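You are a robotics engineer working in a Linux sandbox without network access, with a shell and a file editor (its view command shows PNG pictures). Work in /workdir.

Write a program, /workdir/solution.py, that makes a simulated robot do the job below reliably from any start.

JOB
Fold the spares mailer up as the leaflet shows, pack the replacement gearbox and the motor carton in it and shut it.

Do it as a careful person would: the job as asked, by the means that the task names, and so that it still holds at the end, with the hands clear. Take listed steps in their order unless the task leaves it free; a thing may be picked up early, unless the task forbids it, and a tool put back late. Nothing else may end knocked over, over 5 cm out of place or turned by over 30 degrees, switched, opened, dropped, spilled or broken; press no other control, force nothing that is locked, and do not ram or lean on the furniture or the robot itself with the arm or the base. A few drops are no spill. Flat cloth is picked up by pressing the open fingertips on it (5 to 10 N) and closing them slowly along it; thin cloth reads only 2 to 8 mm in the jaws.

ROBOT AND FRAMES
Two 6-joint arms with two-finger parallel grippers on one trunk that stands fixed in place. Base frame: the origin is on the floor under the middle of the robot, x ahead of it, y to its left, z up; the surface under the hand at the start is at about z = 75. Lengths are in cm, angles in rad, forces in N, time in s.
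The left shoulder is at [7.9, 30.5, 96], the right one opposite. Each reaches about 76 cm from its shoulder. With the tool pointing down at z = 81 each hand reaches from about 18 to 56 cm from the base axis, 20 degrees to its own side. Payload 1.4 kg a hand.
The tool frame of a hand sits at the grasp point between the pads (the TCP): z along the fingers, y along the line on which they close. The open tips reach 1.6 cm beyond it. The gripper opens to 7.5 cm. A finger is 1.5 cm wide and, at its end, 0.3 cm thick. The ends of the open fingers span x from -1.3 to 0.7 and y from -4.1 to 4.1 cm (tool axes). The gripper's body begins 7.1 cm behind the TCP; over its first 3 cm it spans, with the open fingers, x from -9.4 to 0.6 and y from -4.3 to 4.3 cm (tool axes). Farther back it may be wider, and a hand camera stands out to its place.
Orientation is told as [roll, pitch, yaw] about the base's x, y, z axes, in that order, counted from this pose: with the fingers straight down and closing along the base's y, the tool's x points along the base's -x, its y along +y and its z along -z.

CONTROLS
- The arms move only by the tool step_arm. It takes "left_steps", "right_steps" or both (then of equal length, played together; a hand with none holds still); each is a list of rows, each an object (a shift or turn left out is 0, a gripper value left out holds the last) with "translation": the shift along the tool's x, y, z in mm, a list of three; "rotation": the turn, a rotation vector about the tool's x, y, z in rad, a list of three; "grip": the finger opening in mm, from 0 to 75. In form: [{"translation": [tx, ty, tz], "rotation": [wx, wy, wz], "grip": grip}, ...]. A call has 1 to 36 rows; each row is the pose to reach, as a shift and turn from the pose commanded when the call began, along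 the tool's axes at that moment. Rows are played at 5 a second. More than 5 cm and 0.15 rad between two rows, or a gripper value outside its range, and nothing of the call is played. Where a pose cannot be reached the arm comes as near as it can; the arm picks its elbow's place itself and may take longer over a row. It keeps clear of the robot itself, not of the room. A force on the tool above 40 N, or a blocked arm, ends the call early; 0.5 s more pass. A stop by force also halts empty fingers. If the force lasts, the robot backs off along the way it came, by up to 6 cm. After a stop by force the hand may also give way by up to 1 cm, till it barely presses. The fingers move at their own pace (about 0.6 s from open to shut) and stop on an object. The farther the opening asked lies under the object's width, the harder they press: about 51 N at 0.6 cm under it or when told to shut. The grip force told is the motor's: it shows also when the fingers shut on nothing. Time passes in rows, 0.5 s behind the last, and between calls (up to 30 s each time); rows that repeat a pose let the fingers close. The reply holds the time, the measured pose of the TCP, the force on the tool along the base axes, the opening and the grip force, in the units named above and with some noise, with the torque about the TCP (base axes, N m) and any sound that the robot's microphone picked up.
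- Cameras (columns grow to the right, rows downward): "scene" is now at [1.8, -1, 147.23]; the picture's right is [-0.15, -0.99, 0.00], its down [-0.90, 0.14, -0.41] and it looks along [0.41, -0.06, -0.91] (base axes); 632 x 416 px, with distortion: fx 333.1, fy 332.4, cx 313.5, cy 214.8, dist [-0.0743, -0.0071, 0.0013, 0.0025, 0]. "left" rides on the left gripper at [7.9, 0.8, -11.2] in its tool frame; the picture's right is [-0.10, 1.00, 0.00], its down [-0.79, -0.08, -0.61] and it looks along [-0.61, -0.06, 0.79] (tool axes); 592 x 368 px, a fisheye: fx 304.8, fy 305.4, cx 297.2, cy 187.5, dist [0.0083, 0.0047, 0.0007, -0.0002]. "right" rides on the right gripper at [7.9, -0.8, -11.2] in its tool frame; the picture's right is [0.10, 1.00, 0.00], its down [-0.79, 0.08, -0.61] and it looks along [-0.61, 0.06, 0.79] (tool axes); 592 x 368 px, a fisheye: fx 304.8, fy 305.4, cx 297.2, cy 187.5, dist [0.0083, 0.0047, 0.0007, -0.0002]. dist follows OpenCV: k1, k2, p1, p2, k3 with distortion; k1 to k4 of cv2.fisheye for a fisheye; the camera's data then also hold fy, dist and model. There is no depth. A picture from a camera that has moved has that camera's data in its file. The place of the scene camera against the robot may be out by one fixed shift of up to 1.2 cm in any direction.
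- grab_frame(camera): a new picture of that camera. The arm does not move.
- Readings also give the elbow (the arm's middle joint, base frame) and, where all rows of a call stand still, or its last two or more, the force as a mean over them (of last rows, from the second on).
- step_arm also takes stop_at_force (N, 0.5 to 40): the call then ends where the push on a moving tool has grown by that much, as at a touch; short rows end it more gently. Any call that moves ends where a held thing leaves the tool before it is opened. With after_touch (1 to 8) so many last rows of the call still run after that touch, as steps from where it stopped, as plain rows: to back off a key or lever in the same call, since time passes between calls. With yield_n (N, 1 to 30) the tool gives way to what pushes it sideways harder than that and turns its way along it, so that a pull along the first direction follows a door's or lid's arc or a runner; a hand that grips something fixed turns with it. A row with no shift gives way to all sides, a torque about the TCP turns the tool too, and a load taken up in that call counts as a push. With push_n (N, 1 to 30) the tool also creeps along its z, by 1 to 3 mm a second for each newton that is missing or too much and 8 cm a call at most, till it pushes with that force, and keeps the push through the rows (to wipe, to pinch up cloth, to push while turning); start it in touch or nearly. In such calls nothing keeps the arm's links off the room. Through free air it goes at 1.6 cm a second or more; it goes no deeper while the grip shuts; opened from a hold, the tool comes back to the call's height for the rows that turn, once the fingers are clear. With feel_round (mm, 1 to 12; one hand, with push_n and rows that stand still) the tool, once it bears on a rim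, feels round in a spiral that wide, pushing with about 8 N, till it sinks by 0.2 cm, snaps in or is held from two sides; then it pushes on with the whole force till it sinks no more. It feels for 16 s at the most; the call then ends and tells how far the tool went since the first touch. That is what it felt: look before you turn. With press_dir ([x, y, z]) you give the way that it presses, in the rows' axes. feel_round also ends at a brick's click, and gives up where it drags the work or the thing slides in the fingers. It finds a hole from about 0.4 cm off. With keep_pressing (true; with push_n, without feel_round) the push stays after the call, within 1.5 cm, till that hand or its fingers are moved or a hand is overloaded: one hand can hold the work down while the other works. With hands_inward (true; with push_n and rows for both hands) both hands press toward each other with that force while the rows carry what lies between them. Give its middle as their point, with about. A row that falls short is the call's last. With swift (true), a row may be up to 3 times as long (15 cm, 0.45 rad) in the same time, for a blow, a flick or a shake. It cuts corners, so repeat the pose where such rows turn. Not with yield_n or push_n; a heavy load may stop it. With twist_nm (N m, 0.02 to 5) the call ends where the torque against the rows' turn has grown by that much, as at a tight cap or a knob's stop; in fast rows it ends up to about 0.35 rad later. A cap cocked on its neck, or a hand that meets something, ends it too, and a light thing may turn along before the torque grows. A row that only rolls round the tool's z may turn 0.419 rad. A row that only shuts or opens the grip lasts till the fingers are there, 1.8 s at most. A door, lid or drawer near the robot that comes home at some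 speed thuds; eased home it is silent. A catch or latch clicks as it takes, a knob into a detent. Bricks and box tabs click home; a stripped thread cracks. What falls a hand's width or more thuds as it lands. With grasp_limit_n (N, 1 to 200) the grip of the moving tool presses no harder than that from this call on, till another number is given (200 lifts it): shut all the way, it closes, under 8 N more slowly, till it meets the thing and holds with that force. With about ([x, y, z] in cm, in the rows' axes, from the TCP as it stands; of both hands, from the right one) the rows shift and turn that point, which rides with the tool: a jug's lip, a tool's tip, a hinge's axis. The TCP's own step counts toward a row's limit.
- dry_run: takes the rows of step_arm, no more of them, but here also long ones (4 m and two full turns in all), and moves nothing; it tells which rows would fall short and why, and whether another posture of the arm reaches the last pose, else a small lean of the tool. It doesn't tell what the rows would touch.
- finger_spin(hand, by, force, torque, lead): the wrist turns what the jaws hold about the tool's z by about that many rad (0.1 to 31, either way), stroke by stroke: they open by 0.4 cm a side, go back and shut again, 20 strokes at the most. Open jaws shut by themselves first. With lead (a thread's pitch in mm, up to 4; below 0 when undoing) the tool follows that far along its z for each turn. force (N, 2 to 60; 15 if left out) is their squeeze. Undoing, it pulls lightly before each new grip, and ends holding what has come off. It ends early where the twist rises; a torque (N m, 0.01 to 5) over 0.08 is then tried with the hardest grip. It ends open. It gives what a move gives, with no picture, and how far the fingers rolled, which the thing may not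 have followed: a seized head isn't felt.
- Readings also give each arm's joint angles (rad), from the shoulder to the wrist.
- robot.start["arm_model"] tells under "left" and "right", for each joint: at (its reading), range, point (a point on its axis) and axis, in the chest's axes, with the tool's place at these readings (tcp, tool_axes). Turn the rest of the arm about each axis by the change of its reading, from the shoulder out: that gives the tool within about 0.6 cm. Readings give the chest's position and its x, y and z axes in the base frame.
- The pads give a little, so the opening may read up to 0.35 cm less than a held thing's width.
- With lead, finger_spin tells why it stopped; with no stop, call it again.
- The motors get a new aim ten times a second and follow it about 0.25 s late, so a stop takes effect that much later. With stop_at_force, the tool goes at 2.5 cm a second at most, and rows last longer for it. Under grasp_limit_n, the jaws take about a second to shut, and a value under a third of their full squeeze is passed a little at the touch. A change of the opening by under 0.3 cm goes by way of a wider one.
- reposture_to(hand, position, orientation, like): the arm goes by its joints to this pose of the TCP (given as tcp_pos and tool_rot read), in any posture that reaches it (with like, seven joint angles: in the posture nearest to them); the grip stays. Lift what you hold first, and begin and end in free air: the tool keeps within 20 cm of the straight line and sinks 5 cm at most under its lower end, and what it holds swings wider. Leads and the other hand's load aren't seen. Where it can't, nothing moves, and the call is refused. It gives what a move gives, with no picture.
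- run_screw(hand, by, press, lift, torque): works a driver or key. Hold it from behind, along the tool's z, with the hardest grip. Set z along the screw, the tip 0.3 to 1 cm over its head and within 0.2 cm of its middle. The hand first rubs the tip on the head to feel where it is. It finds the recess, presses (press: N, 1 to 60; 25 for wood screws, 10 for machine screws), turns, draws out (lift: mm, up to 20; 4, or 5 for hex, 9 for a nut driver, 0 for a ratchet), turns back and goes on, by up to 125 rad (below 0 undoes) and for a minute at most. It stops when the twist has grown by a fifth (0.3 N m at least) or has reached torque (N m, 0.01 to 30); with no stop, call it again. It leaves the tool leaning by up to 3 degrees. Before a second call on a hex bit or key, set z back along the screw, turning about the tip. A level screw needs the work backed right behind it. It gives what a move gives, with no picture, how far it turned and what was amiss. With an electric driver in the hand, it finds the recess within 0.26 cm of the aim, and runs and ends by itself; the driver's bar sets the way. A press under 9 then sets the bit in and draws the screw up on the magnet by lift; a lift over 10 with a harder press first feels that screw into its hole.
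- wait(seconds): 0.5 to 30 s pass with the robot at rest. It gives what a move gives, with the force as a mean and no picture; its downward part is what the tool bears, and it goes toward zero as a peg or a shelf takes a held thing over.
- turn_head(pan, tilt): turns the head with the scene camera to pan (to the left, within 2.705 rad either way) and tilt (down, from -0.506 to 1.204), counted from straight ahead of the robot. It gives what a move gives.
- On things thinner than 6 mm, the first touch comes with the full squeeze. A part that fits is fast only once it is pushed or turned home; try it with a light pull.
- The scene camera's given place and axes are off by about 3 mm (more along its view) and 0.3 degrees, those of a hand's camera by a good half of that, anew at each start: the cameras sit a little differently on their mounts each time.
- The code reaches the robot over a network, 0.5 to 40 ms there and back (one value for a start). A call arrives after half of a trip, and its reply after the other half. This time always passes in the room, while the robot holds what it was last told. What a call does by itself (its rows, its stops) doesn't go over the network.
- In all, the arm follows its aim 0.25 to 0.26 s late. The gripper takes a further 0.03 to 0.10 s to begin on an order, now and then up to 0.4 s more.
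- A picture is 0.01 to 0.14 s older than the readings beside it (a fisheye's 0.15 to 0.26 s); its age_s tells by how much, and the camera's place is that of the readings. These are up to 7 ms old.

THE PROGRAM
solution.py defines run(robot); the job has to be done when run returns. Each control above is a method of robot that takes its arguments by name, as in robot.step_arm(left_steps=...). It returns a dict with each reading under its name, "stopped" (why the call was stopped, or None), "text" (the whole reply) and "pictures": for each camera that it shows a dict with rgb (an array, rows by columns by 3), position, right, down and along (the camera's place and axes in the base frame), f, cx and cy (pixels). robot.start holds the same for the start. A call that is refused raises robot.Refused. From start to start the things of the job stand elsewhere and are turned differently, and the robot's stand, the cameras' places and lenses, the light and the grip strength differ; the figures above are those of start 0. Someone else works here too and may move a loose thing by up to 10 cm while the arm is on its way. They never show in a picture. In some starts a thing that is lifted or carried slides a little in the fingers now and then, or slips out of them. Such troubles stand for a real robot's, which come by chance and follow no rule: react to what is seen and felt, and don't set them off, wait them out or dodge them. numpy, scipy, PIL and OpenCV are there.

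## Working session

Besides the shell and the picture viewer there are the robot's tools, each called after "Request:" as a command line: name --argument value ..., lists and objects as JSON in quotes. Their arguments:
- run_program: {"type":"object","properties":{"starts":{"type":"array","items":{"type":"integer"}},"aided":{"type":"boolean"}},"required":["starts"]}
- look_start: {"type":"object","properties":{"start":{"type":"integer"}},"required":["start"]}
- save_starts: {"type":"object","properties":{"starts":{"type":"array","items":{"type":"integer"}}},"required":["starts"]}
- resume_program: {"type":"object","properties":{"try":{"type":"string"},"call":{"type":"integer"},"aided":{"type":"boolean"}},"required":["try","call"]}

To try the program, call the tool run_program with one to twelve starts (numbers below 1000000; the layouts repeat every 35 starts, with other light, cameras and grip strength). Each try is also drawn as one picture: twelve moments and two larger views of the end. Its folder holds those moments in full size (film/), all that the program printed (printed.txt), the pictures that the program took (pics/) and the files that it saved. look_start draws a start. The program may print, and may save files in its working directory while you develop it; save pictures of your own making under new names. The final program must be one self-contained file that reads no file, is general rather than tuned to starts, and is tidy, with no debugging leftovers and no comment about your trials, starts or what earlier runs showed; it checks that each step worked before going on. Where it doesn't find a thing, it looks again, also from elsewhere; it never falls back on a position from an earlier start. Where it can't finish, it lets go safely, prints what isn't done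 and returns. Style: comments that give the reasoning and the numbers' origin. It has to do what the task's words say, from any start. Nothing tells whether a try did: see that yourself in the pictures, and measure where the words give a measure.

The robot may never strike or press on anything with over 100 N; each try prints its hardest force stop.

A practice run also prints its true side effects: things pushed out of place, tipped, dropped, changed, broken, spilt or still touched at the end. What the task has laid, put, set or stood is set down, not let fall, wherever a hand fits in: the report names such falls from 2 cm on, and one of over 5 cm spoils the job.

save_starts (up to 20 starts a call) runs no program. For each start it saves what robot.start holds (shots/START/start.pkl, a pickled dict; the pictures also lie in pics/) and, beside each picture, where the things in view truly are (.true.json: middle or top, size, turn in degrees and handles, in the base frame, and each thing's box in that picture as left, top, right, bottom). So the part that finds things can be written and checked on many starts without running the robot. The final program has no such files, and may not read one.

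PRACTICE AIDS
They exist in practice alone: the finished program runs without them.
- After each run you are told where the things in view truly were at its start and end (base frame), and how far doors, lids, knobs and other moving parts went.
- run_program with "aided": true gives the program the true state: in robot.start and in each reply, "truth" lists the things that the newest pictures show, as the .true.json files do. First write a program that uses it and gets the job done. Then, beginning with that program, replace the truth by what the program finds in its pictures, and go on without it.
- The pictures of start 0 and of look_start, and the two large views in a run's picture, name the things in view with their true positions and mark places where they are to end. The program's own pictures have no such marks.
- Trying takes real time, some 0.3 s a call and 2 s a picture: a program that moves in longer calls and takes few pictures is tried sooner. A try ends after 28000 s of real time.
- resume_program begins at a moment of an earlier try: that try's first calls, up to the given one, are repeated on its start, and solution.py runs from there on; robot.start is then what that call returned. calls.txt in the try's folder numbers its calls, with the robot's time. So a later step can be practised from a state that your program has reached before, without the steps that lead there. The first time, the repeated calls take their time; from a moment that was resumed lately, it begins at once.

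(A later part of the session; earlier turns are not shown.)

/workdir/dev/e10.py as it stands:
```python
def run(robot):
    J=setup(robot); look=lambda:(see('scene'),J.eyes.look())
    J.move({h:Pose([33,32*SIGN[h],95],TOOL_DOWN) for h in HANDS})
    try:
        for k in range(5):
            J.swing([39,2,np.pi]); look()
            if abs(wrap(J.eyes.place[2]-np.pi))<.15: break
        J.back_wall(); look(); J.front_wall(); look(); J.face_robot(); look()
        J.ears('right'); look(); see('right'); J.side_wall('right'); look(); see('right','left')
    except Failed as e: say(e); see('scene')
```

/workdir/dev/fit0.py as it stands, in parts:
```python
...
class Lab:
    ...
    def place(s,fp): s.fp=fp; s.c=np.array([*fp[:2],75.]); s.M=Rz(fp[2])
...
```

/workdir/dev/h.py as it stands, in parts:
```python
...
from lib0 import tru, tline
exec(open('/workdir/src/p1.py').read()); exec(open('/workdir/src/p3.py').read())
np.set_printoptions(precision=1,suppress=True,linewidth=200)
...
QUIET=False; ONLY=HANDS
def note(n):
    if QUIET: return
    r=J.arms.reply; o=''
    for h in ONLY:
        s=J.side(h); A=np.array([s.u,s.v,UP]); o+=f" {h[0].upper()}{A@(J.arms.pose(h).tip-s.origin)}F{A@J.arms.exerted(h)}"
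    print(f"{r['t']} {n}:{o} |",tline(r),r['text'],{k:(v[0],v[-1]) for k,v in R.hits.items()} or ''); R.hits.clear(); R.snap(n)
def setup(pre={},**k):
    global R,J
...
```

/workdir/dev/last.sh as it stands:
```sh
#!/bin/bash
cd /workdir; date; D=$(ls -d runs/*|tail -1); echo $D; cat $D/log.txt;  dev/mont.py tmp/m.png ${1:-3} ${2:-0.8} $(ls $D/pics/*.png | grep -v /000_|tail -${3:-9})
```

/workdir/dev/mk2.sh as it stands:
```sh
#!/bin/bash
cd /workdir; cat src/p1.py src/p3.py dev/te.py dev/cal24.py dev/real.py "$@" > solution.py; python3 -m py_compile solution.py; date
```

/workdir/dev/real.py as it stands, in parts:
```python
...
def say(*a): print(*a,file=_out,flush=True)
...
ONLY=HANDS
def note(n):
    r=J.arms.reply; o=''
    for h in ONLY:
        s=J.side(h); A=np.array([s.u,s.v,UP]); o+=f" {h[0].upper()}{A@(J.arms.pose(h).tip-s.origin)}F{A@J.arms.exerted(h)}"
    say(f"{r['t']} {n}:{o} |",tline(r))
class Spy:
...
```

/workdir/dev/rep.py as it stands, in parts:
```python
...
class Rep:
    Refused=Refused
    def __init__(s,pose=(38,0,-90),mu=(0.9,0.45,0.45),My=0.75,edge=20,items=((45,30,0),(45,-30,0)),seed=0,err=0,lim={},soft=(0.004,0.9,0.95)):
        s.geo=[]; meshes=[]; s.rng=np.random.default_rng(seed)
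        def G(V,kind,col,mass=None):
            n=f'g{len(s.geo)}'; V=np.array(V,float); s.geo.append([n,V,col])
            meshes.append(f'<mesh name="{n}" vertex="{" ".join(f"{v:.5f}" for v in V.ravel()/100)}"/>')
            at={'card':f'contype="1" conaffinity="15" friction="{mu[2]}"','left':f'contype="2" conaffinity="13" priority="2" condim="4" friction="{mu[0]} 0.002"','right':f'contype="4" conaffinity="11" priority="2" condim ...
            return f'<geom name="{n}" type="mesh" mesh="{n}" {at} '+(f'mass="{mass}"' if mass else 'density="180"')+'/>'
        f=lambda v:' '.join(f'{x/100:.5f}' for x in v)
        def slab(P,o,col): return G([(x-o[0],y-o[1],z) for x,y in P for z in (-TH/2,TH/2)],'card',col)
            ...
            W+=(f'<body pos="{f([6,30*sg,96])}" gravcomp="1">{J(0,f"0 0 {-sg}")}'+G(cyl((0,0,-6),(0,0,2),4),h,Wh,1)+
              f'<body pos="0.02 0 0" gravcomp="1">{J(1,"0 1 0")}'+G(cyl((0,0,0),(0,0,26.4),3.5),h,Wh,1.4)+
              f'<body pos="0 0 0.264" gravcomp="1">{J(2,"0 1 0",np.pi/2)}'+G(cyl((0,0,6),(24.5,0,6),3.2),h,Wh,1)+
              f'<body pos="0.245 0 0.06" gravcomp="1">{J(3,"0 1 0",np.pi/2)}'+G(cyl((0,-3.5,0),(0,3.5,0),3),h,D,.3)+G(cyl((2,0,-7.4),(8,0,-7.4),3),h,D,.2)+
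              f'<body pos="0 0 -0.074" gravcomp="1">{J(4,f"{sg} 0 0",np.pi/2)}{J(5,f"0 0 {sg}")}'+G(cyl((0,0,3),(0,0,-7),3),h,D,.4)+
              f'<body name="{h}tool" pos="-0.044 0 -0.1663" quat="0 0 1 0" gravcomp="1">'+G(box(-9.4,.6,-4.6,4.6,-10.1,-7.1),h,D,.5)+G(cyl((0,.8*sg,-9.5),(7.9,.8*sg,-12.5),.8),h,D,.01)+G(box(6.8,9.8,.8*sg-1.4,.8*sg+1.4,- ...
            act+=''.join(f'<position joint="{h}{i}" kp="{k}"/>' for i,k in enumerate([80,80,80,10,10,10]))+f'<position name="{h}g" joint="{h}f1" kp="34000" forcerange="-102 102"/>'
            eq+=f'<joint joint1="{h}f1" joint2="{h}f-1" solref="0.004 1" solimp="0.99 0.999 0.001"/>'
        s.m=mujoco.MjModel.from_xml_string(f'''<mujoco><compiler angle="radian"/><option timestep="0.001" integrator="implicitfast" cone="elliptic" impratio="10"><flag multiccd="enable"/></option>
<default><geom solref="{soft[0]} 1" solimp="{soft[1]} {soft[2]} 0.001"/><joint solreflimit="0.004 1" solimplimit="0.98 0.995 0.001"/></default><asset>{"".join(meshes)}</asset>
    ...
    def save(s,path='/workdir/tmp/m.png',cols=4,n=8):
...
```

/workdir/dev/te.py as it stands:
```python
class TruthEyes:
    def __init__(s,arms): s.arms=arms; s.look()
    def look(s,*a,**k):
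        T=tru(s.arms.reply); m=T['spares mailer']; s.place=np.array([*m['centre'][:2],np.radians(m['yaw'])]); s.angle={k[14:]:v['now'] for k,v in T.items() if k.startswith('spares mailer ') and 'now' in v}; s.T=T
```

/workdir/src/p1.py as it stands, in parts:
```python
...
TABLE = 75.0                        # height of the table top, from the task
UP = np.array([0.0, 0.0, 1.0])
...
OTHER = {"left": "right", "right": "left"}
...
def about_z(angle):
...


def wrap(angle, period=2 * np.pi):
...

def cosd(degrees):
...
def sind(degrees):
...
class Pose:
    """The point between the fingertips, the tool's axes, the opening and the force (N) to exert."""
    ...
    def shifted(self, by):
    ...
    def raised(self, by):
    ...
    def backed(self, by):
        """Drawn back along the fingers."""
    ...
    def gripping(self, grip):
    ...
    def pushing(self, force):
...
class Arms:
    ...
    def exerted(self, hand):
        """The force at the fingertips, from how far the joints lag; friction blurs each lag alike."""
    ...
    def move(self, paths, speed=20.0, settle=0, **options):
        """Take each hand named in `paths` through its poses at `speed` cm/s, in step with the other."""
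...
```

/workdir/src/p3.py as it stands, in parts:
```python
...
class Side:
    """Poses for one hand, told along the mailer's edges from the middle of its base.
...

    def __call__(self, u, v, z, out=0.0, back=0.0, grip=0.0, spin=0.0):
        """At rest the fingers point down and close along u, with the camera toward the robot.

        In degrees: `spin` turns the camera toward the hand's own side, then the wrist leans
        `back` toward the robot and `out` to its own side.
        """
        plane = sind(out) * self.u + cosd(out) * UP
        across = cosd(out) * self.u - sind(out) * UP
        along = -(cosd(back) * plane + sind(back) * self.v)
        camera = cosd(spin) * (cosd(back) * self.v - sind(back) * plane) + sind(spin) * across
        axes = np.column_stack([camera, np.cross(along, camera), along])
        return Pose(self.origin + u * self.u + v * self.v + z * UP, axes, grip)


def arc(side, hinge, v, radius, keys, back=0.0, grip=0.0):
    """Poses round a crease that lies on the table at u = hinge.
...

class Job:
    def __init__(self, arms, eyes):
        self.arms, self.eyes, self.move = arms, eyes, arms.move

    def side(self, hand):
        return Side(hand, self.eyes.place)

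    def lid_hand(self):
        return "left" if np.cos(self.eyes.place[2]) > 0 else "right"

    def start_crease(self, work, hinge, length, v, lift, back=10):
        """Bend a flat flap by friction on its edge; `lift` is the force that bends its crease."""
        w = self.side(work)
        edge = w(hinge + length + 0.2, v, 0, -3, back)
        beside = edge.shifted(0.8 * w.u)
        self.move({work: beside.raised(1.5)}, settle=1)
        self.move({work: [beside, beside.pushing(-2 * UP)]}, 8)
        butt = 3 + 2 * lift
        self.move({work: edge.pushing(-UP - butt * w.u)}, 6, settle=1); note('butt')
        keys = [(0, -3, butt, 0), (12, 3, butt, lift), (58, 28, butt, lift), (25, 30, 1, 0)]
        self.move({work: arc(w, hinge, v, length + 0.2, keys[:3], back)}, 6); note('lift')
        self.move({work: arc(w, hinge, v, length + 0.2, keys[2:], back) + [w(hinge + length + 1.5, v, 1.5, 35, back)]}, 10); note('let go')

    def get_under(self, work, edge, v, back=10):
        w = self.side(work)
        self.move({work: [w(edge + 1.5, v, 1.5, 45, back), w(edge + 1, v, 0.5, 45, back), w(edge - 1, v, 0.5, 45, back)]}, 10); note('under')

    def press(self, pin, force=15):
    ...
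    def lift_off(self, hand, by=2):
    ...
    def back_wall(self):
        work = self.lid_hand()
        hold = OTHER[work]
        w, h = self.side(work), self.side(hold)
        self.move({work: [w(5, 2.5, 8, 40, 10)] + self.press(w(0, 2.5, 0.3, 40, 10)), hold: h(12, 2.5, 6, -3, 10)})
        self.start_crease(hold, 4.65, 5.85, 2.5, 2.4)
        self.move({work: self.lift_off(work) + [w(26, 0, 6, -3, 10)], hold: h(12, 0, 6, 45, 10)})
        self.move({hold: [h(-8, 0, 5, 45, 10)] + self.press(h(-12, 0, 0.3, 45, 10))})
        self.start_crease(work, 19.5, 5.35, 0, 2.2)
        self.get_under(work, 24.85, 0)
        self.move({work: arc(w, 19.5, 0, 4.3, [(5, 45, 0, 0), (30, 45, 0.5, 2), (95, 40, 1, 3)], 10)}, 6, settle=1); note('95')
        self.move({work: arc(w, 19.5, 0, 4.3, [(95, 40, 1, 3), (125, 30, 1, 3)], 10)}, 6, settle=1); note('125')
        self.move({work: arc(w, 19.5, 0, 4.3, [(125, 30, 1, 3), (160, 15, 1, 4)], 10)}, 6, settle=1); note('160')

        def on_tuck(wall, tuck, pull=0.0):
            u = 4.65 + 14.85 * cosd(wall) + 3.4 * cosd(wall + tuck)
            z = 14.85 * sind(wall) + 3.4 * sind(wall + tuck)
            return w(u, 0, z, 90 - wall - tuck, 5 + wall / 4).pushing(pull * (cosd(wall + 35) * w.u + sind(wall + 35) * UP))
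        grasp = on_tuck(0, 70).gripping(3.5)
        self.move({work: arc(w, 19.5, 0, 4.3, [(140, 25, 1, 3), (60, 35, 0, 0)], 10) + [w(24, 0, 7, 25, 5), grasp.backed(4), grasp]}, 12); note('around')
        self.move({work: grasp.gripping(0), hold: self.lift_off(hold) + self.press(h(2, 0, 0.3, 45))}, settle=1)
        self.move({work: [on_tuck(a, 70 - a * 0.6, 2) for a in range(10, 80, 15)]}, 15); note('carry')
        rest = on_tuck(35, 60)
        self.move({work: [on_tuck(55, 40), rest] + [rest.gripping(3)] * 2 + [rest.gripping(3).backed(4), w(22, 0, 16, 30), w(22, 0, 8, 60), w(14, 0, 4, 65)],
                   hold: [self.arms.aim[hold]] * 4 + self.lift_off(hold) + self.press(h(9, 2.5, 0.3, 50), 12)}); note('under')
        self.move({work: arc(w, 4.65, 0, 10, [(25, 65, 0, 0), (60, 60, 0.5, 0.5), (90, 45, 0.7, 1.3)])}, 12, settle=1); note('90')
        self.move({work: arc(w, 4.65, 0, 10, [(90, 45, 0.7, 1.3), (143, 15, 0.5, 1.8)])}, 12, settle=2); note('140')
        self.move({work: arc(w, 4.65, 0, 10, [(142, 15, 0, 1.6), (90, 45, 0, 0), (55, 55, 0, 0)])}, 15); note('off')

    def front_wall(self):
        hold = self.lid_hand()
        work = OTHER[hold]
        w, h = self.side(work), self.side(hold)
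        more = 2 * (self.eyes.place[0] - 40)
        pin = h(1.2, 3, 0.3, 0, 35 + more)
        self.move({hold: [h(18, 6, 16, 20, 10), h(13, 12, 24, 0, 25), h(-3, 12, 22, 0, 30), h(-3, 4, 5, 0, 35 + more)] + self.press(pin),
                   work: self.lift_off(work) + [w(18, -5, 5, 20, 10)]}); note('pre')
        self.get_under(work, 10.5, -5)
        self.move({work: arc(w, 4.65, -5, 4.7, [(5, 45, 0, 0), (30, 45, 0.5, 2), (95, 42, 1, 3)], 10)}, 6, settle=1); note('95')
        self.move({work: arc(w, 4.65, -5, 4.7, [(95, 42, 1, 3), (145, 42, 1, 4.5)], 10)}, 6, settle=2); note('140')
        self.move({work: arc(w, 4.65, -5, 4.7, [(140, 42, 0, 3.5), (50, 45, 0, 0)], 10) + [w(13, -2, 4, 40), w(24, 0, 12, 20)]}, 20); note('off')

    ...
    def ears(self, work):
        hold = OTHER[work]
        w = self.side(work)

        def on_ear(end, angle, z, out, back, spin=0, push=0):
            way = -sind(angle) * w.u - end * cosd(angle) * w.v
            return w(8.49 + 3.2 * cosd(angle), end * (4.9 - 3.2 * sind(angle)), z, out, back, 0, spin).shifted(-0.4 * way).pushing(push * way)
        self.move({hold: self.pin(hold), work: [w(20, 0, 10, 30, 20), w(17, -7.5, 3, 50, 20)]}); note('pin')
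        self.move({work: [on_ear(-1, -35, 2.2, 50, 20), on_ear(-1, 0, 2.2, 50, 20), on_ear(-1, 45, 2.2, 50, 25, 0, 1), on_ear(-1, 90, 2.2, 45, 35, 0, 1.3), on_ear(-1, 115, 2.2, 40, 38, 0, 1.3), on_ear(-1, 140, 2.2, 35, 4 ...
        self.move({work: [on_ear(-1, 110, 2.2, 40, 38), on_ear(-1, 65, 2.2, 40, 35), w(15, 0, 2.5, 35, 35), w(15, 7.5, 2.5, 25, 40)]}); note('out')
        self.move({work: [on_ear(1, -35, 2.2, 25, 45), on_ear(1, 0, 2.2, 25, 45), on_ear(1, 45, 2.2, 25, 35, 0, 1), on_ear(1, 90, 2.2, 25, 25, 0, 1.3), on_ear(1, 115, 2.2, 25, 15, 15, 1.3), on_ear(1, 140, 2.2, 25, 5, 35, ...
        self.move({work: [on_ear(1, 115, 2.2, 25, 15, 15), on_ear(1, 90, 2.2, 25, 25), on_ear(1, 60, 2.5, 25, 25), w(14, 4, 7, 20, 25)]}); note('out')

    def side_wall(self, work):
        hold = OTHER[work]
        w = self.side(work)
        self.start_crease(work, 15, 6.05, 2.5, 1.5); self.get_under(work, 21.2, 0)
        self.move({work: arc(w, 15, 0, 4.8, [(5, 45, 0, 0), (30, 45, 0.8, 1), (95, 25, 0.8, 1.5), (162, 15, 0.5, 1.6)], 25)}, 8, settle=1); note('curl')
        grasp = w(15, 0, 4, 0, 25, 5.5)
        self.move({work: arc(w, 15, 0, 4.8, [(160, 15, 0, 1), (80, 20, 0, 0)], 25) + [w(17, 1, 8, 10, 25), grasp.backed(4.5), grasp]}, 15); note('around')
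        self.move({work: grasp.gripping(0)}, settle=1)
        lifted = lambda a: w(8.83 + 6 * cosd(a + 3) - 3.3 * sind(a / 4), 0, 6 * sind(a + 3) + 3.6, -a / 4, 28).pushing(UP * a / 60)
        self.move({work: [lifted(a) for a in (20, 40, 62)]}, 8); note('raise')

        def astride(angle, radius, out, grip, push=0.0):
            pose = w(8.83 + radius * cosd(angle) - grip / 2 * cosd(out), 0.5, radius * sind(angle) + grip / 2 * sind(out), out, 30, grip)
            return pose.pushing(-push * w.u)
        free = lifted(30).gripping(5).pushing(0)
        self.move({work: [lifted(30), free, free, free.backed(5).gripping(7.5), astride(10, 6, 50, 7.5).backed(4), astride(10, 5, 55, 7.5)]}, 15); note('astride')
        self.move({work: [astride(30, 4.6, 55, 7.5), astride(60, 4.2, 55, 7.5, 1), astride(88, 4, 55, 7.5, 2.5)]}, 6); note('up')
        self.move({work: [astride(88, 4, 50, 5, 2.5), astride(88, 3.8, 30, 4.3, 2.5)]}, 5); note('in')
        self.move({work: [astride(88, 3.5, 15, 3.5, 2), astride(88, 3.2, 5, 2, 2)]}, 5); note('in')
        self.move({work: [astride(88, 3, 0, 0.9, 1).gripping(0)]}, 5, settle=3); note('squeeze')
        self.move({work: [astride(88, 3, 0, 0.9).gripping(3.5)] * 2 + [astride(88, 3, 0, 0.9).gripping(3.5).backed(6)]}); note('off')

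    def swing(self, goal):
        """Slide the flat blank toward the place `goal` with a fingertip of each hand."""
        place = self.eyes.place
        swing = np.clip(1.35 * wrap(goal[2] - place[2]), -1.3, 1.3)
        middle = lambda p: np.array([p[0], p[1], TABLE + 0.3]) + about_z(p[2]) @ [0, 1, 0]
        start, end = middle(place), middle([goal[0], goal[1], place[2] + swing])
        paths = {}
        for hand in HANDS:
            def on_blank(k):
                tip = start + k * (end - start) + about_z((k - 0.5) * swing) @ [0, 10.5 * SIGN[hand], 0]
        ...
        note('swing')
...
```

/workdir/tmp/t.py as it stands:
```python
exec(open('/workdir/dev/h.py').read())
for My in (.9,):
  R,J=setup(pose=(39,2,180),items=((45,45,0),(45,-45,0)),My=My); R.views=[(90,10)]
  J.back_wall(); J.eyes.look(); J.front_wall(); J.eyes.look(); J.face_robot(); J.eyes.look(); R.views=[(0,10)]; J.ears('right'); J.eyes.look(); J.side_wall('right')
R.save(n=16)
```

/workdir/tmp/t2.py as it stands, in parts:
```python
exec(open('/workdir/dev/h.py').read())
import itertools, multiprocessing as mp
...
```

```bash
cd /workdir
python3 - <<'E'
s=open('dev/rep.py').read()
s=s.replace("soft=(0.004,0.9,0.95)","soft=(0.004,0.95,0.99)").replace('impratio="10"','impratio="10" noslip_iterations="4"').replace("My=0.75","My=1.35").replace("r=0.61*","r=0.59*").replace("mu=(0.9,","mu=(0.8,")
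open('dev/rep.py','w').write(s)
s=open('src/p3.py').read()
a=s.index('    def start_crease'); b=s.index('    def get_under')
s=s[:a]+'''    def start_crease(self, work, hinge, length, v, lift):
        """Bend a flat flap by friction on its edge; `lift` is the force that bends its crease."""
        w, hold = self.side(work), OTHER[work]
        pin, edge = self.arms.aim[hold], w(hinge + length + 0.1, v, 0)
        beside = edge.shifted(w.u)
        butt = 5 + 2.6 * lift
        self.move({work: beside.raised(1.5)}, settle=1)
        self.move({work: [beside, beside.pushing(-4 * UP), edge.pushing(-4 * UP - 4 * w.u), edge.pushing(-6 * UP - butt * w.u)],
                   hold: [pin.pushing(-22 * UP)] * 3 + [pin.pushing(-22 * UP + butt / 2 * w.u)]}, 8); note('butt')
        keys = [(0, 0, butt, 0), (12, 0, butt, lift), (55, 0, butt, lift), (25, 0, 1, 0)]
        self.move({work: arc(w, hinge, v, length + 0.1, keys[:3])}, 6); note('lift')
        self.move({work: arc(w, hinge, v, length + 0.1, keys[2:]) + [w(hinge + length + 1.5, v, 2, 10)], hold: [pin.pushing(-22 * UP + butt / 3 * w.u), pin]}, 10); note('let go')

'''+s[b:]
s=s.replace("5.85, 2.5, 2.4)","5.85, 2.5, 4.2)").replace("5.35, 0, 2.2)","5.35, 0, 4)").replace("6.05, 2.5, 1.5)","6.05, 2.5, 2)").replace("h(-12, 0, 0.3, 45, 10)","h(-13.5, 0, 0.3, 50, 10)")
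a=s.index("        self.move({work: arc(w, 19.5, 0, 4.3, [(5, 45"); b=s.index("        def on_tuck")
s=s[:a]+'''        self.move({hold: self.lift_off(hold) + self.press(h(-11.5, 0, 0.3, 50, 10), 20)})
        self.move({work: arc(w, 19.5, 0, 4.3, [(5, 45, 0, 0), (30, 45, 1, 4), (95, 35, 1, 4.5), (142, 30, 1, 4.5)], 10)}, 8, settle=1); note('140')

'''+s[b:]
s=s.replace("(60, 60, 0.5, 0.5), (90, 45, 0.7, 1.3)]","(60, 60, 0.8, 2), (90, 45, 1, 2.3)]").replace("[(90, 45, 0.7, 1.3), (143, 15, 0.5, 1.8)]","[(90, 45, 1, 2.3), (146, 15, 0.5, 2.6)]")
s=s.replace("(30, 45, 0.5, 2), (95, 42, 1, 3)]","(30, 45, 1, 4), (95, 42, 1, 5)]").replace("[(95, 42, 1, 3), (145, 42, 1, 4.5)]","[(95, 42, 1, 5), (143, 42, 1, 5)]")
s=s.replace("pin = h(1.2, 3, 0.3, 0, 35 + more)","pin = h(1.2, 2, 0.3, 0, 33 + more)").replace("h(-3, 4, 5, 0, 35 + more)] + self.press(pin)","h(-3, 4, 15, 0, 33 + more), h(-3, 2, 5, 0, 33 + more)] + self.press(pin, 22)")
s=s.replace("0, 1), on_ear","0, 2), on_ear").replace(", 1.3), on_ear",", 2.2), on_ear").replace("40, 0, 2)]}","40, 0, 2.6)]}").replace("35, 2)]}, 8","35, 2.6)]}, 8")
s=s.replace("(30, 45, 0.8, 1), (95, 25, 0.8, 1.5), (162, 15, 0.5, 1.6)","(30, 45, 1.3, 2), (95, 25, 1.3, 2.5), (162, 15, 0.8, 2.6)").replace("7.5, 1), astride(88, 4, 55, 7.5, 2.5)","7.5, 2), astride(88, 4, 55, 7.5, 3.5)").replace("5, 2.5), astride(88, 3.8, 30, 4.3, 2.5)","5, 3.5), astride(88, 3.8, 30, 4.3, 3.5)").replace("3.5, 2), astride(88, 3.2, 5, 2, 2)","3.5, 3), astride(88, 3.2, 5, 2, 3)")
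open('src/p3.py','w').write(s)
E
sed -i 's/(.9,)/(1.35,)/; s/pose=(39,2,180)/pose=(37.6,1.5,-173)/' tmp/t.py; python3 tmp/t.py | cut -c1-200
```

```text
7.9 butt: L[10.8  2.4  0. ]F[-16.    0.2  -6. ] R[0.1 2.8 0.4]F[ -8.9  -0.4 -23.2] | M[37.6, 1.56, 75.12] -173.6 tilt0 lo=1  
9.9 lift: L[9.9 2.6 3.3]F[-14.2   0.6  -3.3] R[-0.   2.9  0.4]F[ -8.4  -0.3 -22.8] | M[37.5, 1.65, 75.12] -173.2 tilt0 F=34 lo=1  
11.9 let go: L[12.1  2.6  1.9]F[-0.5 -0.1  0.5] R[-0.1  2.9  0.4]F[ -0.3  -0.5 -15.8] | M[37.42, 1.68, 75.13] -173.0 tilt0 F=13  
22.1 butt: L[-13.3   0.2   0.4]F[ -9.3  -0.3 -23.3] R[24.9 -0.1  0. ]F[-15.1   0.   -6. ] | M[37.33, 1.63, 75.13] -172.5 tilt0 F=13  
24.1 lift: L[-13.5   0.2   0.4]F[ -8.3  -0.3 -22.7] R[24.2 -0.1  2.9]F[-14.7   0.4  -2.6] | M[37.36, 1.49, 75.13] -172.6 tilt0 F=13 T=33  
26.1 let go: L[-13.5   0.2   0.4]F[ -0.5  -0.4 -15.7] R[26.5 -0.   2.2]F[-0.7 -0.1 -1.3] | M[37.37, 1.46, 75.13] -172.5 tilt0 F=13 T=13  
28.3 under: L[-13.5   0.2   0.4]F[ -0.5  -0.4 -15.7] R[24.2  0.3  0.2]F[-1.  -0.9 -0.1] | M[37.37, 1.46, 75.13] -172.5 tilt0 F=13 T=14  
35.1 140: L[-11.5   0.    0.4]F[ -0.9  -0.2 -20.7] R[16.6  0.2  2.8]F[-4.5 -1.  -6.9] | M[37.38, 1.5, 75.13] -172.3 tilt0 F=13 T=140 lo=1  
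38.1 around: L[-11.5   0.    0.4]F[ -0.7  -0.2 -20.6] R[20.7  0.   3.4]F[-0.1 -0.3 -1.4] | M[37.4, 1.46, 75.13] -172.2 tilt0 F=13 T=77 lo=1  
43.9 carry: L[2.  0.1 0.5]F[ -0.7  -0.2 -16. ] R[10.7  0.1 17.4]F[-3.   0.3  1.4] | M[37.72, 1.39, 75.44] -173.2 tilt4 F=12 B=56 LID=6 T=36 lbe=1 rt=-0 li=0 ri=-0 lw=1  
49.1 under: L[9.  2.5 0.4]F[ -0.6  -0.1 -12.1] R[14.1 -0.   4. ]F[-1.1 -0.5 -0.1] | M[37.74, 1.45, 75.94] -173.7 tilt10 F=10 B=25 T=72  
51.1 90: L[9.  2.5 0.4]F[ -0.6  -0.1 -12.2] R[ 4.9  0.1 10.2]F[-3.2 -0.4 -2.5] | M[37.67, 1.94, 77.36] -173.8 tilt28 F=28 B=52 T=72  
53.1 140: L[9.  2.5 0.4]F[ -0.7  -0.1 -12.2] R[-0.4 -0.   5.9]F[-6.8  0.3 -6.7] | M[37.72, 1.67, 76.69] -173.7 tilt20 F=19 B=132 LID=-11 T=60  
55.5 off: L[9.  2.5 0.4]F[ -0.7  -0.1 -12.2] R[10.4 -0.3  8.2]F[-0.1  0.5  0.4] | M[37.73, 1.48, 76.0] -173.8 tilt11 F=10 B=72 T=71  
61.7 pre: L[17.7 -4.9  4.9]F[1.3 0.2 1.4] R[1.2 2.  0.6]F[ -0.4  -0.8 -23.8] | M[37.77, 1.38, 75.12] -173.9 tilt0 F=12 B=68 T=71  {'plate right': (61.1, 61.1)}
63.7 under: L[ 9.8 -4.8  0.5]F[-2.1 -0.6 -1.7] R[1.2 2.1 0.6]F[ -0.3  -0.9 -24. ] | M[37.71, 1.38, 75.12] -173.7 tilt0 F=14 B=65 T=71  
66.9 95: L[ 5.6 -5.4  3.4]F[-6.6  1.2  1. ] R[1.7 1.9 0.6]F[ -0.7  -0.6 -24. ] | M[38.11, 0.91, 75.12] -175.7 tilt0 F=68 B=68 T=71  
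68.7 140: L[ 3.9 -5.1  0.2]F[-6.9  1.2 -1.9] R[2.  1.8 0.6]F[ -1.   -0.5 -24.2] | M[38.31, 0.56, 75.12] -176.7 tilt0 F=71 B=67 T=71  
72.1 off: L[23.7 -0.1 11.9]F[1.2 0.1 1.2] R[2.  1.9 0.6]F[ -1.   -0.6 -24.3] | M[38.28, 0.55, 75.12] -176.6 tilt0 F=35 B=65 LID=-0 T=71  
74.9 pinch: L[24.6  1.6 11.9]F[1.1 0.2 1.2] R[-5.   4.2  3.8]F[-0.5  0.  -0.3] | M[38.27, 0.58, 75.13] -176.7 tilt0 F=35 B=66 LID=-0 T=71  
78.9 turned: L[24.6  1.6 11.9]F[1.1 0.2 1.2] R[4.5 1.7 3.9]F[-0.4  0.3 -0.4] | M[42.31, -1.05, 75.23] -140.4 tilt1 F=35 B=66 LID=-0 T=71 rw=-1  
84.3 pin: L[5.9 0.1 0.4]F[ -1.   -0.4 -17. ] R[12.7  0.   2.8]F[-0.5 -0.8 -0.1] | M[45.22, -4.54, 79.47] -131.6 tilt69 F=35 B=69 T=71  {'reach right': (81.5, 83.7)}
87.7 back ear: L[5.9 0.1 0.4]F[ -1.   -0.4 -17. ] R[ 5.6 -3.1  2.8]F[ 0.2 -0.6 -0.3] | M[45.21, -4.52, 79.47] -131.7 tilt69 F=35 B=69 T=71  {'reach right': (84.3, 85.3)}
89.3 out: L[5.9 0.1 0.4]F[ -1.   -0.4 -17. ] R[14.6  7.5  2.4]F[0.9 0.  0.2] | M[45.21, -4.52, 79.47] -131.7 tilt69 F=35 B=69 T=70  
93.3 front ear: L[5.9 0.1 0.4]F[ -1.   -0.4 -17. ] R[5.2 3.9 2.4]F[ 0.1  0.7 -0.7] | M[43.93, -4.05, 79.19] -131.2 tilt60 F=35 B=68 T=71  
95.7 out: L[5.9 0.1 0.4]F[ -1.   -0.4 -17. ] R[13.8  3.7  7.1]F[0.5 0.7 0.2] | M[44.32, -4.38, 79.43] -131.2 tilt67 F=34 B=67 T=71  
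101.3 butt: L[2.  9.5 0.4]F[ -4.8  -0.9 -23.9] R[14.  -0.1  1.2]F[-0.6  0.3  0.3] | M[49.22, 0.18, 79.46] -139.4 tilt68 F=35 B=68 T=71  
103.3 lift: L[2.  9.5 0.4]F[ -4.8  -0.9 -23.9] R[13.3  0.8  5.5]F[ 0.3 -0.2 -0.7] | M[49.22, 0.18, 79.46] -139.4 tilt68 F=35 B=68 T=71  
105.3 let go: L[2.  9.5 0.4]F[  0.2  -1.  -17. ] R[22.7  2.5  1.9]F[-0.4  0.1  0.7] | M[49.22, 0.17, 79.46] -139.4 tilt68 F=35 B=68 T=71  
107.5 under: L[2.  9.5 0.4]F[  0.2  -1.  -17. ] R[20.3  0.2  0.6]F[-3.  -0.4 -2.9] | M[49.23, 0.17, 79.46] -139.4 tilt68 F=35 B=68 T=71  {'plate right': (105.7, 106.9)}
111.9 curl: L[2.  9.5 0.4]F[  0.   -1.  -17.1] R[11.3  0.9  1.4]F[-2.1 -3.6 -7.4] | M[48.02, 1.64, 78.08] -140.1 tilt39 F=35 B=68 T=71 rt=-1 ri=-1  {'plate right': (107.5, 107.9), 'reach right': (107.
115.1 around: L[2.  9.5 0.4]F[  0.2  -1.1 -17. ] R[14.9  0.3  4.1]F[-0.2 -0.9 -1.7] | M[49.34, 0.1, 79.47] -140.4 tilt68 F=35 B=68 T=71 ro=-1 rt=-1 ri=-1  {'hands': (111.9, 112.1)}
117.5 raise: L[2.  9.5 0.4]F[  0.2  -1.1 -17. ] R[10.4 -0.1  9.3]F[ 0.4 -0.4  0.2] | M[49.34, 0.11, 79.47] -140.4 tilt68 F=35 B=68 T=71 ro=-1 rt=-1 ri=-1  
121.3 astride: L[2.  9.5 0.4]F[  0.2  -1.1 -17. ] R[11.9  0.6  3.7]F[-1.6 -0.1 -0.5] | M[49.48, 0.26, 79.49] -140.8 tilt68 F=35 B=68 T=71 rt=-0 ri=-1  
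123.3 up: L[2.  9.5 0.4]F[  0.2  -1.1 -17. ] R[5.6 0.7 8.5]F[-0.7 -0.7 -0.6] | M[54.83, 4.51, 81.47] -144.6 tilt71 F=35 B=68 T=71 ro=1 lw=1  
124.7 in: L[2.  9.5 0.4]F[  0.2  -1.1 -17. ] R[4.5 0.5 7. ]F[ 0.1 -0.5 -0.7] | M[54.87, 5.08, 79.44] -146.2 tilt68 F=35 B=68 T=71 lw=1  
126.1 in: L[2.  9.5 0.4]F[  0.2  -1.1 -17. ] R[5.  0.4 4.5]F[ 0.6 -0.4 -0.2] | M[54.87, 5.08, 79.44] -146.2 tilt68 F=35 B=68 T=71 lw=1  {'hands': (125.7, 125.7)}
127.7 squeeze: L[2.  9.5 0.4]F[  0.5  -1.1 -16.9] R[6.4 0.2 4.2]F[ 0.8 -1.3 -2.9] | M[54.87, 5.08, 79.44] -146.2 tilt68 F=35 B=68 T=71 lw=1  {'hands': (126.1, 127.7)}
128.9 off: L[1.8 9.6 0.4]F[  0.4  -0.7 -16.9] R[9.  2.  7.4]F[0.4 2.7 5.8] | M[54.87, 5.08, 79.44] -146.2 tilt68 F=35 B=68 T=71 lw=1  {'hands': (127.7, 128.9)}
```

```bash
cd /workdir && cp src/p3.py tmp/p3_old.py && python3 - <<'E'
s=open('src/p3.py').read()
a=s.index('class Job'); b=s.index('    def swing')
s=s[:a]+'''class Crease:
    """A crease through `point`, whose flap points along `flat` at 0 degrees and along `square` at 90."""

    def __init__(self, point, flat, square):
        self.point, self.flat, self.square = point, flat, square

    def along(self, angle):
        return cosd(angle) * self.flat + sind(angle) * self.square

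    def at(self, angle, radius):
        return self.point + radius * self.along(angle)

    def polar(self, point):
        a, b = (point - self.point) @ self.flat, (point - self.point) @ self.square
        return (np.degrees(np.arctan2(b, a)) + 90) % 360 - 90, np.hypot(a, b)


class Job:
    def __init__(self, arms, eyes):
        self.arms, self.eyes, self.move = arms, eyes, arms.move

    def side(self, hand):
        return Side(hand, self.eyes.place)

    def lid_hand(self):
        return "left" if np.cos(self.eyes.place[2]) > 0 else "right"

    def press(self, pin, force=15):
        return [pin.raised(1.5), pin, pin.pushing(-force * UP)]

    def lift_off(self, hand, by=2):
        pose = self.arms.aim[hand].pushing(0)
        return [pose, pose.raised(by)]

    def crank(self, hand, crease, radius, goal, force, leans, inward=0.25, step=20):
        """Push a flap round its crease, each step from where the finger has got to; gives the angle.

        `leans` lists angles with the lean of the hand there. The flap gives way at about `force`.
        """
        side, leans = self.side(hand), np.array(leans, float)
        for _ in range(int(220 / step)):
            angle, reach = crease.polar(self.arms.pose(hand).tip)
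            push = self.arms.exerted(hand) @ crease.along(angle + 90)
            note(f'  crank {angle:.0f} {reach:.1f} {push:.1f}', 2)
            if angle > goal - 3 or push > 1.5 * force + 3:
                break
            push = max(push, 0.0)
            reach += np.clip(radius - reach, -0.3, 0.3)
            path = []
            for a in np.linspace(angle, min(angle + step, goal), 3)[1:]:
                lean = [np.interp(a, leans[:, 0], column) for column in leans[:, 1:].T]
                path.append(Pose(crease.at(a, reach), side.lean(*lean), 0,
                                 push * crease.along(a + 90) - inward * min(push, force) * crease.along(a)))
            self.move({hand: path}, 15)
        return angle

    def uncrank(self, hand, crease, rest, leans):
        """The poses that let a flap spring back to `rest` behind the finger."""
        side, leans = self.side(hand), np.array(leans, float)
        angle, reach = crease.polar(self.arms.pose(hand).tip)
        return [Pose(crease.at(a, reach), side.lean(*[np.interp(a, leans[:, 0], c) for c in leans[:, 1:].T]))
                for a in np.linspace(angle, rest, 6)[1:]]

    def start_crease(self, work, hinge, length, v, lift):
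        """Bend a flat flap by friction on its edge; `lift` is the force that bends its crease."""
        w, hold = self.side(work), OTHER[work]
        pin, edge = self.arms.aim[hold], w(hinge + length + 0.1, v, 0)
        crease = Crease(w(hinge, v, 0).tip, w.u, UP)
        beside = edge.shifted(w.u)
        butt = 5 + 2.6 * lift
        self.move({work: beside.raised(1.5)}, settle=1)
        self.move({work: [beside, beside.pushing(-4 * UP), edge.pushing(-4 * UP - 4 * w.u), edge.pushing(-6 * UP - butt * w.u)],
                   hold: [pin.pushing(-22 * UP)] * 3 + [pin.pushing(-22 * UP + butt / 2 * w.u)]}, 8); note('butt')
        for _ in range(7):
            angle, reach = crease.polar(self.arms.pose(work).tip)
            if angle > 50 or reach < length - 1.2:
                break
            a = angle + 14
            self.move({work: Pose(crease.at(a, reach), edge.axes, 0, (lift + 1) * crease.along(a + 90) - butt * crease.along(a))}, 5); note('  lift', 2)
        note('lift')
        self.move({work: [Pose(crease.at(angle - 10, reach), edge.axes), Pose(crease.at(angle - 25, reach + 0.3), edge.axes), w(hinge + length + 1.5, v, 2, 10)], hold: pin}, 10); note('let go')

    def get_under(self, work, edge, v, back=10):
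        w = self.side(work)
        self.move({work: [w(edge + 1.5, v, 1.5, 45, back), w(edge + 1, v, 0.5, 45, back), w(edge - 1.3, v, 0.5, 45, back)]}, 10); note('under')

    def front_wall(self):
        hold = self.lid_hand()
        work = OTHER[hold]
        w, h = self.side(work), self.side(hold)
        self.move({hold: [h(5, 2.5, 8, 45, 10)] + self.press(h(2, 2.5, 0.3, 45, 10)), work: w(12, 2.5, 6)})
        self.start_crease(work, 4.65, 5.85, 2.5, 4.2)

        def held(angle, shift=0.0, v=3.0):
            return w(4.65 + shift + 3.3 * cosd(angle), v, 0.1 + 3.3 * sind(angle), 90 - angle, 15)
        grasp = held(42).gripping(4)
        self.move({work: [grasp.shifted(4.5 * w.u).raised(1), grasp.shifted(4 * w.u).raised(-0.3), grasp.raised(-0.3), grasp]}); note('around')
        self.move({work: [held(42)], hold: self.lift_off(hold) + [h(30, 0, 10, 55, 10)]}); note('pinch')
        self.move({work: [held(a, (a - 42) / 8).pushing(-4 * UP) for a in (60, 80, 100, 120, 146)]}, settle=1); note('140')
        self.move({work: [held(a, (a - 42) / 8).pushing(-2 * UP) for a in (120, 100, 80, 60, 45)], hold: [h(30, 0, 5, 55, 10)]}); note('tilt')
        self.move({hold: [h(27, 0, 1.2, 55, 10), h(22, 0, 1.2, 55, 10)]}); note('under')
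        self.move({work: [held(62), held(62).gripping(4), held(62).gripping(4).backed(5)]}); note('off')

    def back_wall(self):
        work = self.lid_hand()
        hold = OTHER[work]
        w, h = self.side(work), self.side(hold)
        pin = h(0.5, 0, 0.3, 30, 10)
        self.move({hold: [pin.backed(10), pin.backed(3), pin, pin.pushing(-15 * UP)]}); note('pin')
        crease = Crease(w(4.65, 0, 0).tip, w.u, UP)
        leans = [(10, 55, 10), (60, 55, 10), (120, 15, 10)]
        self.crank(work, crease, 17.5, 118, 1.4, leans, 0, 15); note('118')
        self.move({work: self.uncrank(work, crease, 45, leans) + [w(18, 0, 6, 65, 10), w(11, 0, 4, 65, 10)]}); note('back')
        self.move({hold: [pin, pin.backed(9), h(13, 0, 8, 50, 10), h(9, 0, 1.5, 50, 10), h(5.2, 0, 0.6, 50, 10)]}); note('stop')
        leans = [(50, 65, 10), (90, 50, 10), (140, 15, 10)]
        self.crank(work, crease, 6.5, 142, 3.6, leans, 0.45); note('140')
        self.move({work: self.uncrank(work, crease, 55, leans) + [w(20, 4, 8, 50, 10)], hold: [self.arms.aim[hold]] * 4 + [h(10, 0, 3, 50, 10), h(24, 0, 12, 20)]}); note('off')

    def face_robot(self):
        hand = self.lid_hand()
        h = self.side(hand)
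        grasp = h(-5.5, 2.5, 3.8, -5, 25, 3.5)
        self.move({hand: [h(18, 6, 18, 20, 10), h(10, 10, 24, 0, 25), h(-5, 8, 18, 0, 30), grasp.backed(5), grasp]})
        self.move({hand: grasp.gripping(0)}, settle=1); note('pinch')
        centre, goal = h.origin, np.array([42, 0, TABLE])
        swing = wrap(-np.pi / 2 - self.eyes.place[2])
        path = [Pose(centre + k * (goal - centre) + about_z(k * swing) @ (grasp.tip - centre), about_z(k * swing) @ grasp.axes) for k in np.linspace(0, 1, 5)[1:]]
        self.move({hand: path}, settle=2); note('turned')
        self.move({hand: [path[-1].gripping(3.5)] * 2 + [path[-1].gripping(3.5).backed(6)]})

    def pin(self, hold):
        h = self.side(hold)
        pin = h(5.5, 0, 0.3, 15, 28)
        return [pin.backed(14), pin.backed(2), pin, pin.pushing(-18 * UP)]

    def ears(self, work):
        hold = OTHER[work]
        w = self.side(work)
        self.move({work: w(20, 0, 10, 30, 20)})
        self.move({hold: self.pin(hold), work: [w(20, 0, 10, 30, 20), w(17, -7.5, 3, 50, 20)]}); note('pin')
        for end, leans in ((-1, [(0, 50, 20, 0), (45, 50, 25, 0), (90, 45, 35, 0), (140, 35, 40, 0)]), (1, [(0, 25, 42, 0), (45, 25, 35, 0), (90, 25, 25, 0), (115, 25, 15, 15), (140, 25, 5, 35)])):
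            crease = Crease(w(8.49, end * 5.1, 2.2).tip, w.u, -end * w.v)
            self.move({work: [w(15, end * 7.5, 2.5, *leans[0][1:3]), Pose(crease.at(-35, 3.3), w.lean(*leans[0][1:])), Pose(crease.at(10, 3.2), w.lean(*leans[0][1:]))]})
            self.crank(work, crease, 3.2, 140, 2.3, leans, 0.25, 30); note('ear')
            self.move({work: self.uncrank(work, crease, 50, leans) + [w(15, end * 2, 2.5, 30, 35)]}); note('out')
        self.move({work: w(20, 2, 6, 10, 15)})

    def side_wall(self, work):
        hold = OTHER[work]
        w = self.side(work)
        self.start_crease(work, 15, 6.05, 2, 2); self.get_under(work, 21.2, 0)
        crease = Crease(w(15, 0, 0).tip, w.u, UP)
        leans = [(30, 45, 15), (95, 25, 25), (160, 15, 25)]
        self.crank(work, crease, 4.8, 160, 2.6, leans); note('curl')
        grasp = w(15, 0, 4, 0, 25, 5.5)
        self.move({work: self.uncrank(work, crease, 70, leans) + [w(17, 1, 8, 10, 25), grasp.backed(4.5), grasp]}, 15); note('around')
'''+s[s.index("        self.move({work: grasp.gripping(0)}, settle=1)\n        lifted"):]
a=s.index('    def __call__'); b=s.index('class Crease')
s=s[:a]+'''    def lean(self, out=0.0, back=0.0, spin=0.0):
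        """At rest the fingers point down and close along u, with the camera toward the robot.

        In degrees: `spin` turns the camera toward the hand's own side, then the wrist leans
        `back` toward the robot and `out` to its own side.
        """
        plane = sind(out) * self.u + cosd(out) * UP
        across = cosd(out) * self.u - sind(out) * UP
        along = -(cosd(back) * plane + sind(back) * self.v)
        camera = cosd(spin) * (cosd(back) * self.v - sind(back) * plane) + sind(spin) * across
        return np.column_stack([camera, np.cross(along, camera), along])

    def __call__(self, u, v, z, out=0.0, back=0.0, grip=0.0, spin=0.0):
        return Pose(self.origin + u * self.u + v * self.v + z * UP, self.lean(out, back, spin), grip)


'''+s[b:]
open('src/p3.py','w').write(s)
s=open('dev/h.py').read().replace("def note(n):\n    if QUIET: return","LEVEL=1\ndef note(n,level=1):\n    if QUIET or level>LEVEL: return"); open('dev/h.py','w').write(s)
s=open('dev/real.py').read().replace("def note(n):","def note(n,level=1):").replace('''say(f"{r['t']} {n}''','''say(f"{'#' if level>1 else ''}{r['t']} {n}'''); open('dev/real.py','w').write(s)
E
sed -i 's|cat $D/log.txt|grep -v "^#" $D/log.txt|' dev/last.sh
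cat > tmp/t.py <<'E'
exec(open('/workdir/dev/h.py').read())
R,J=setup(pose=(37.6,1.5,-173),items=((45,45,0),(45,-45,0))); R.views=[(90,10)]
J.front_wall(); J.eyes.look(); J.back_wall(); J.eyes.look(); J.face_robot()
R.save(n=16)
E
python3 tmp/t.py | cut -c1-220
```

```text
7.9 butt: L[10.7  2.3  0. ]F[-15.9   0.2  -6. ] R[2.1 2.6 0.4]F[ -9.   -0.3 -23. ] | M[37.61, 1.55, 75.13] -173.5 tilt0   
11.5 lift: L[8.2 2.6 5. ]F[-13.2  -0.3  -9.7] R[1.8 2.7 0.4]F[ -7.6  -0.2 -22.1] | M[37.4, 1.75, 75.12] -172.7 tilt0 F=59  
13.5 let go: L[12.1  2.6  1.9]F[-0.5 -0.1  0.5] R[1.8 2.7 0.4]F[  0.5  -0.3 -15.2] | M[37.37, 1.77, 75.12] -172.6 tilt0 F=29  
15.7 around: L[7.3 3.4 2.1]F[-1.1 -0.7 -1. ] R[1.8 2.7 0.4]F[  0.3  -0.3 -15.3] | M[37.37, 1.75, 75.13] -172.6 tilt0 F=28  
18.5 pinch: L[7.2 3.2 2.2]F[-0.8 -0.5 -1. ] R[30.2 -0.   9.9]F[-0.6  0.2  0.2] | M[37.4, 1.73, 75.15] -172.7 tilt0 F=42  
22.3 140: L[13.4  2.7  2.2]F[ 5.9 -1.2 -7.1] R[30.1  0.   9.9]F[-0.6  0.   0.1] | M[36.6, 12.69, 75.2] -171.3 tilt1 F=140 B=1 rbe=1  
25.9 tilt: L[7.6 2.4 2.4]F[-1.8  0.6 -1.9] R[30.1  0.1  5.2]F[-1.  -0.6 -0.7] | M[38.06, 2.56, 76.66] -173.3 tilt19 F=65 lbe=1 rbe=1 lo=1 lw=1  
27.1 under: L[7.6 2.5 2.4]F[-1.7  0.6 -2. ] R[22.1  0.1  1. ]F[-0.4 -0.7  0.2] | M[38.01, 2.54, 76.66] -173.3 tilt19 F=65 B=-0 lbe=1 rbe=1 lo=1 lw=1  
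28.7 off: L[8.2 4.1 7.3]F[1.1 0.7 1.8] R[22.1  0.1  1. ]F[-0.4 -0.5  0.2] | M[37.9, 1.48, 75.76] -173.8 tilt8 F=70 lbe=1 rbe=1 lw=1  
31.7 pin: L[0.9 0.3 0.4]F[ -1.8  -0.5 -17.6] R[22.1 -0.   0.9]F[-0.3 -0.2  0.4] | M[37.95, 1.35, 75.12] -173.6 tilt0 F=70 B=7 LID=6 T=2 lbe=1 rbe=1 lw=1  
38.1 118: L[0.7 0.3 0.4]F[ -0.8  -0.6 -16.9] R[-2.5 -0.2 16.9]F[-4.1 -0.5 -5.3] | M[38.0, 1.17, 75.12] -173.4 tilt0 F=69 B=106 LID=13 T=1 lbe=1 rbe=1 lw=1  
41.3 back: L[0.6 0.3 0.4]F[ -0.9  -0.5 -16.6] R[11.  -0.   4.3]F[-1.  -0.8 -0.7] | M[38.02, 1.11, 75.12] -173.5 tilt0 F=69 B=55 LID=0 T=1 lbe=1 rbe=1 lw=1  
44.3 stop: L[5.3 0.2 0.7]F[-2.2 -0.6 -1.8] R[10.9 -0.1  4.3]F[-0.8 -0.6 -0.7] | M[38.03, 1.12, 75.13] -173.5 tilt0 F=70 B=54 LID=0 T=1 lbe=1 rbe=1 lw=1  
52.1 140: L[5.5 0.1 0.5]F[-2.  -0.3 -0.9] R[0.2 0.  3.9]F[-4.7 -0.2 -8.7] | M[38.13, 1.9, 75.13] -172.8 tilt0 F=74 B=140 LID=1 T=1 lw=1  
55.3 off: L[23.7 -0.  11.9]F[1.3 0.1 1.4] R[19.8  4.   7.9]F[2.  0.7 1. ] | M[38.14, 1.91, 75.13] -172.7 tilt0 F=74 B=76 LID=1 T=1 lw=1  
60.3 pinch: L[23.3 -0.2 11.9]F[1.2 0.1 1.3] R[-5.2  2.5  4. ]F[-0.7 -0.1 -1.1] | M[38.17, 2.07, 75.16] -172.8 tilt0 F=83 B=74 T=1 lw=1  
63.5 turned: L[23.3 -0.2 11.9]F[1.2 0.1 1.3] R[4.  1.8 4. ]F[-0.1  0.7 -0.3] | M[41.97, 0.23, 75.16] -90.4 tilt0 F=83 B=73 T=1 lw=1  
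```

```bash
cd /workdir && cat > tmp/t2.py <<'E'
exec(open('/workdir/dev/h.py').read())
R,J=setup(pose=(42,0,-90),items=((45,45,0),(45,-45,0)),pre=dict(F=140,B=140)); R.views=[(0,10)]; ONLY=['right']
J.ears('right'); J.eyes.look(); J.side_wall('right')
R.save(n=16)
E
python3 tmp/t2.py | cut -c1-220
```

```text
6.1 pin: R[16.9 -7.2  2.8]F[-0.1 -0.3  0.7] | M[42.17, -0.1, 75.12] -90.1 tilt0 F=77 B=77  
11.9 ear: R[ 7.2 -4.1  3.4]F[-3.6 -2.  -2.3] | M[42.21, -0.04, 75.12] -90.9 tilt0 F=76 B=67 rbe=131  
13.9 out: R[14.9 -2.2  2.6]F[1.1 0.6 0.5] | M[42.37, 0.01, 75.12] -90.1 tilt0 F=76 B=77 rbe=74  
19.9 ear: R[6.4 3.4 2.9]F[-5.3  3.7 -4.6] | M[42.38, 0.26, 75.11] -89.9 tilt0 F=59 B=77 rfe=140 rbe=74  
22.7 out: R[15.   2.1  2.2]F[1.  1.3 2.8] | M[42.29, 0.19, 75.12] -90.6 tilt0 F=72 B=77 rfe=78 rbe=74  
27.3 butt: R[21.3  2.   0. ]F[-10.2   0.1  -5.9] | M[42.32, 0.1, 75.12] -90.6 tilt0 F=72 B=77 rfe=78 rbe=74 ri=1  
30.3 lift: R[18.7  2.5  4.9]F[-8.2 -0.5 -5.7] | M[42.21, -0.01, 75.12] -91.7 tilt0 F=72 B=77 LID=1 rfe=78 rbe=74 rt=11 ri=48  
31.9 let go: R[22.7  2.   2.1]F[-0.6 -0.2 -0.6] | M[42.18, -0.03, 75.12] -92.0 tilt0 F=72 B=77 LID=1 rfe=78 rbe=74 rt=1 ri=21  
34.3 under: R[20.1  0.1  0.4]F[-0.5 -0.4 -0.1] | M[42.2, -0.05, 75.11] -91.9 tilt0 F=72 B=77 LID=1 rfe=78 rbe=74 rt=1 ri=21  
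42.3 curl: R[11.6  0.6  1.2]F[-1.8 -1.  -7.3] | M[41.81, 0.04, 75.12] -95.2 tilt0 F=73 B=78 LID=1 rfe=89 rbe=89 rt=130 ri=47  
45.5 around: R[14.8  0.5  3.9]F[ 0.4 -0.8 -0.6] | M[41.83, -0.0, 75.12] -95.3 tilt0 F=73 B=77 LID=0 rfe=78 rbe=74 rt=72 ri=22  
47.9 raise: R[12.2 -0.3  8.9]F[-2.5  1.6  2.9] | M[42.18, -0.84, 75.43] -91.8 tilt4 F=73 B=70 rfe=78 rbe=74 ro=54 rt=47 ri=7  
51.7 astride: R[11.9  0.5  3.8]F[-2.2 -0.8 -0.5] | M[41.91, -1.0, 75.12] -92.9 tilt0 F=73 B=77 rfe=78 rbe=74 ro=25 rt=66 ri=18  
53.7 up: R[8.9 0.6 4.9]F[-9.5 -0.7  0.8] | M[41.8, -0.85, 75.13] -93.6 tilt0 F=73 B=75 LID=1 rfe=78 rbe=77 ro=60 rt=69 ri=20  
55.1 in: R[8.4 0.7 3.9]F[-3.9  0.1  1.3] | M[41.8, -0.36, 75.39] -94.6 tilt2 F=72 B=75 LID=-1 rfe=107 rbe=112 lo=2 ro=58 rt=13 ri=108  
56.5 in: R[ 7.5 -0.5  4.3]F[-1.5 -0.7 -2.1] | M[42.59, -0.49, 75.84] -92.3 tilt5 F=74 B=75 LID=-1 rfe=140 rbe=140 lo=5 ro=76 rt=5 ri=115 lw=-0  
58.1 squeeze: R[ 7.3 -0.6  4.3]F[ 1.6 -1.  -2.5] | M[42.71, -0.47, 75.88] -92.4 tilt5 F=72 B=73 LID=-1 rfe=140 rbe=140 lo=5 ro=78 lt=0 rt=5 ri=115 lw=-1  
59.3 off: R[7.3 1.6 7.3]F[ 5.2  8.5 13.8] | M[41.12, -0.62, 77.74] -98.6 tilt13 F=67 B=66 LID=1 lfe=1 rfe=120 lbe=1 rbe=121 lo=6 ro=70 lt=7 rt=2 ri=118 lw=-0  
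```

```bash
cd /workdir && sed -i 's/J.back_wall(); look(); J.front_wall(); look()/J.front_wall(); look(); J.back_wall(); look()/' dev/e10.py && dev/mk2.sh dev/e10.py
```

```text
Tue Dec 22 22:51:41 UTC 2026
```

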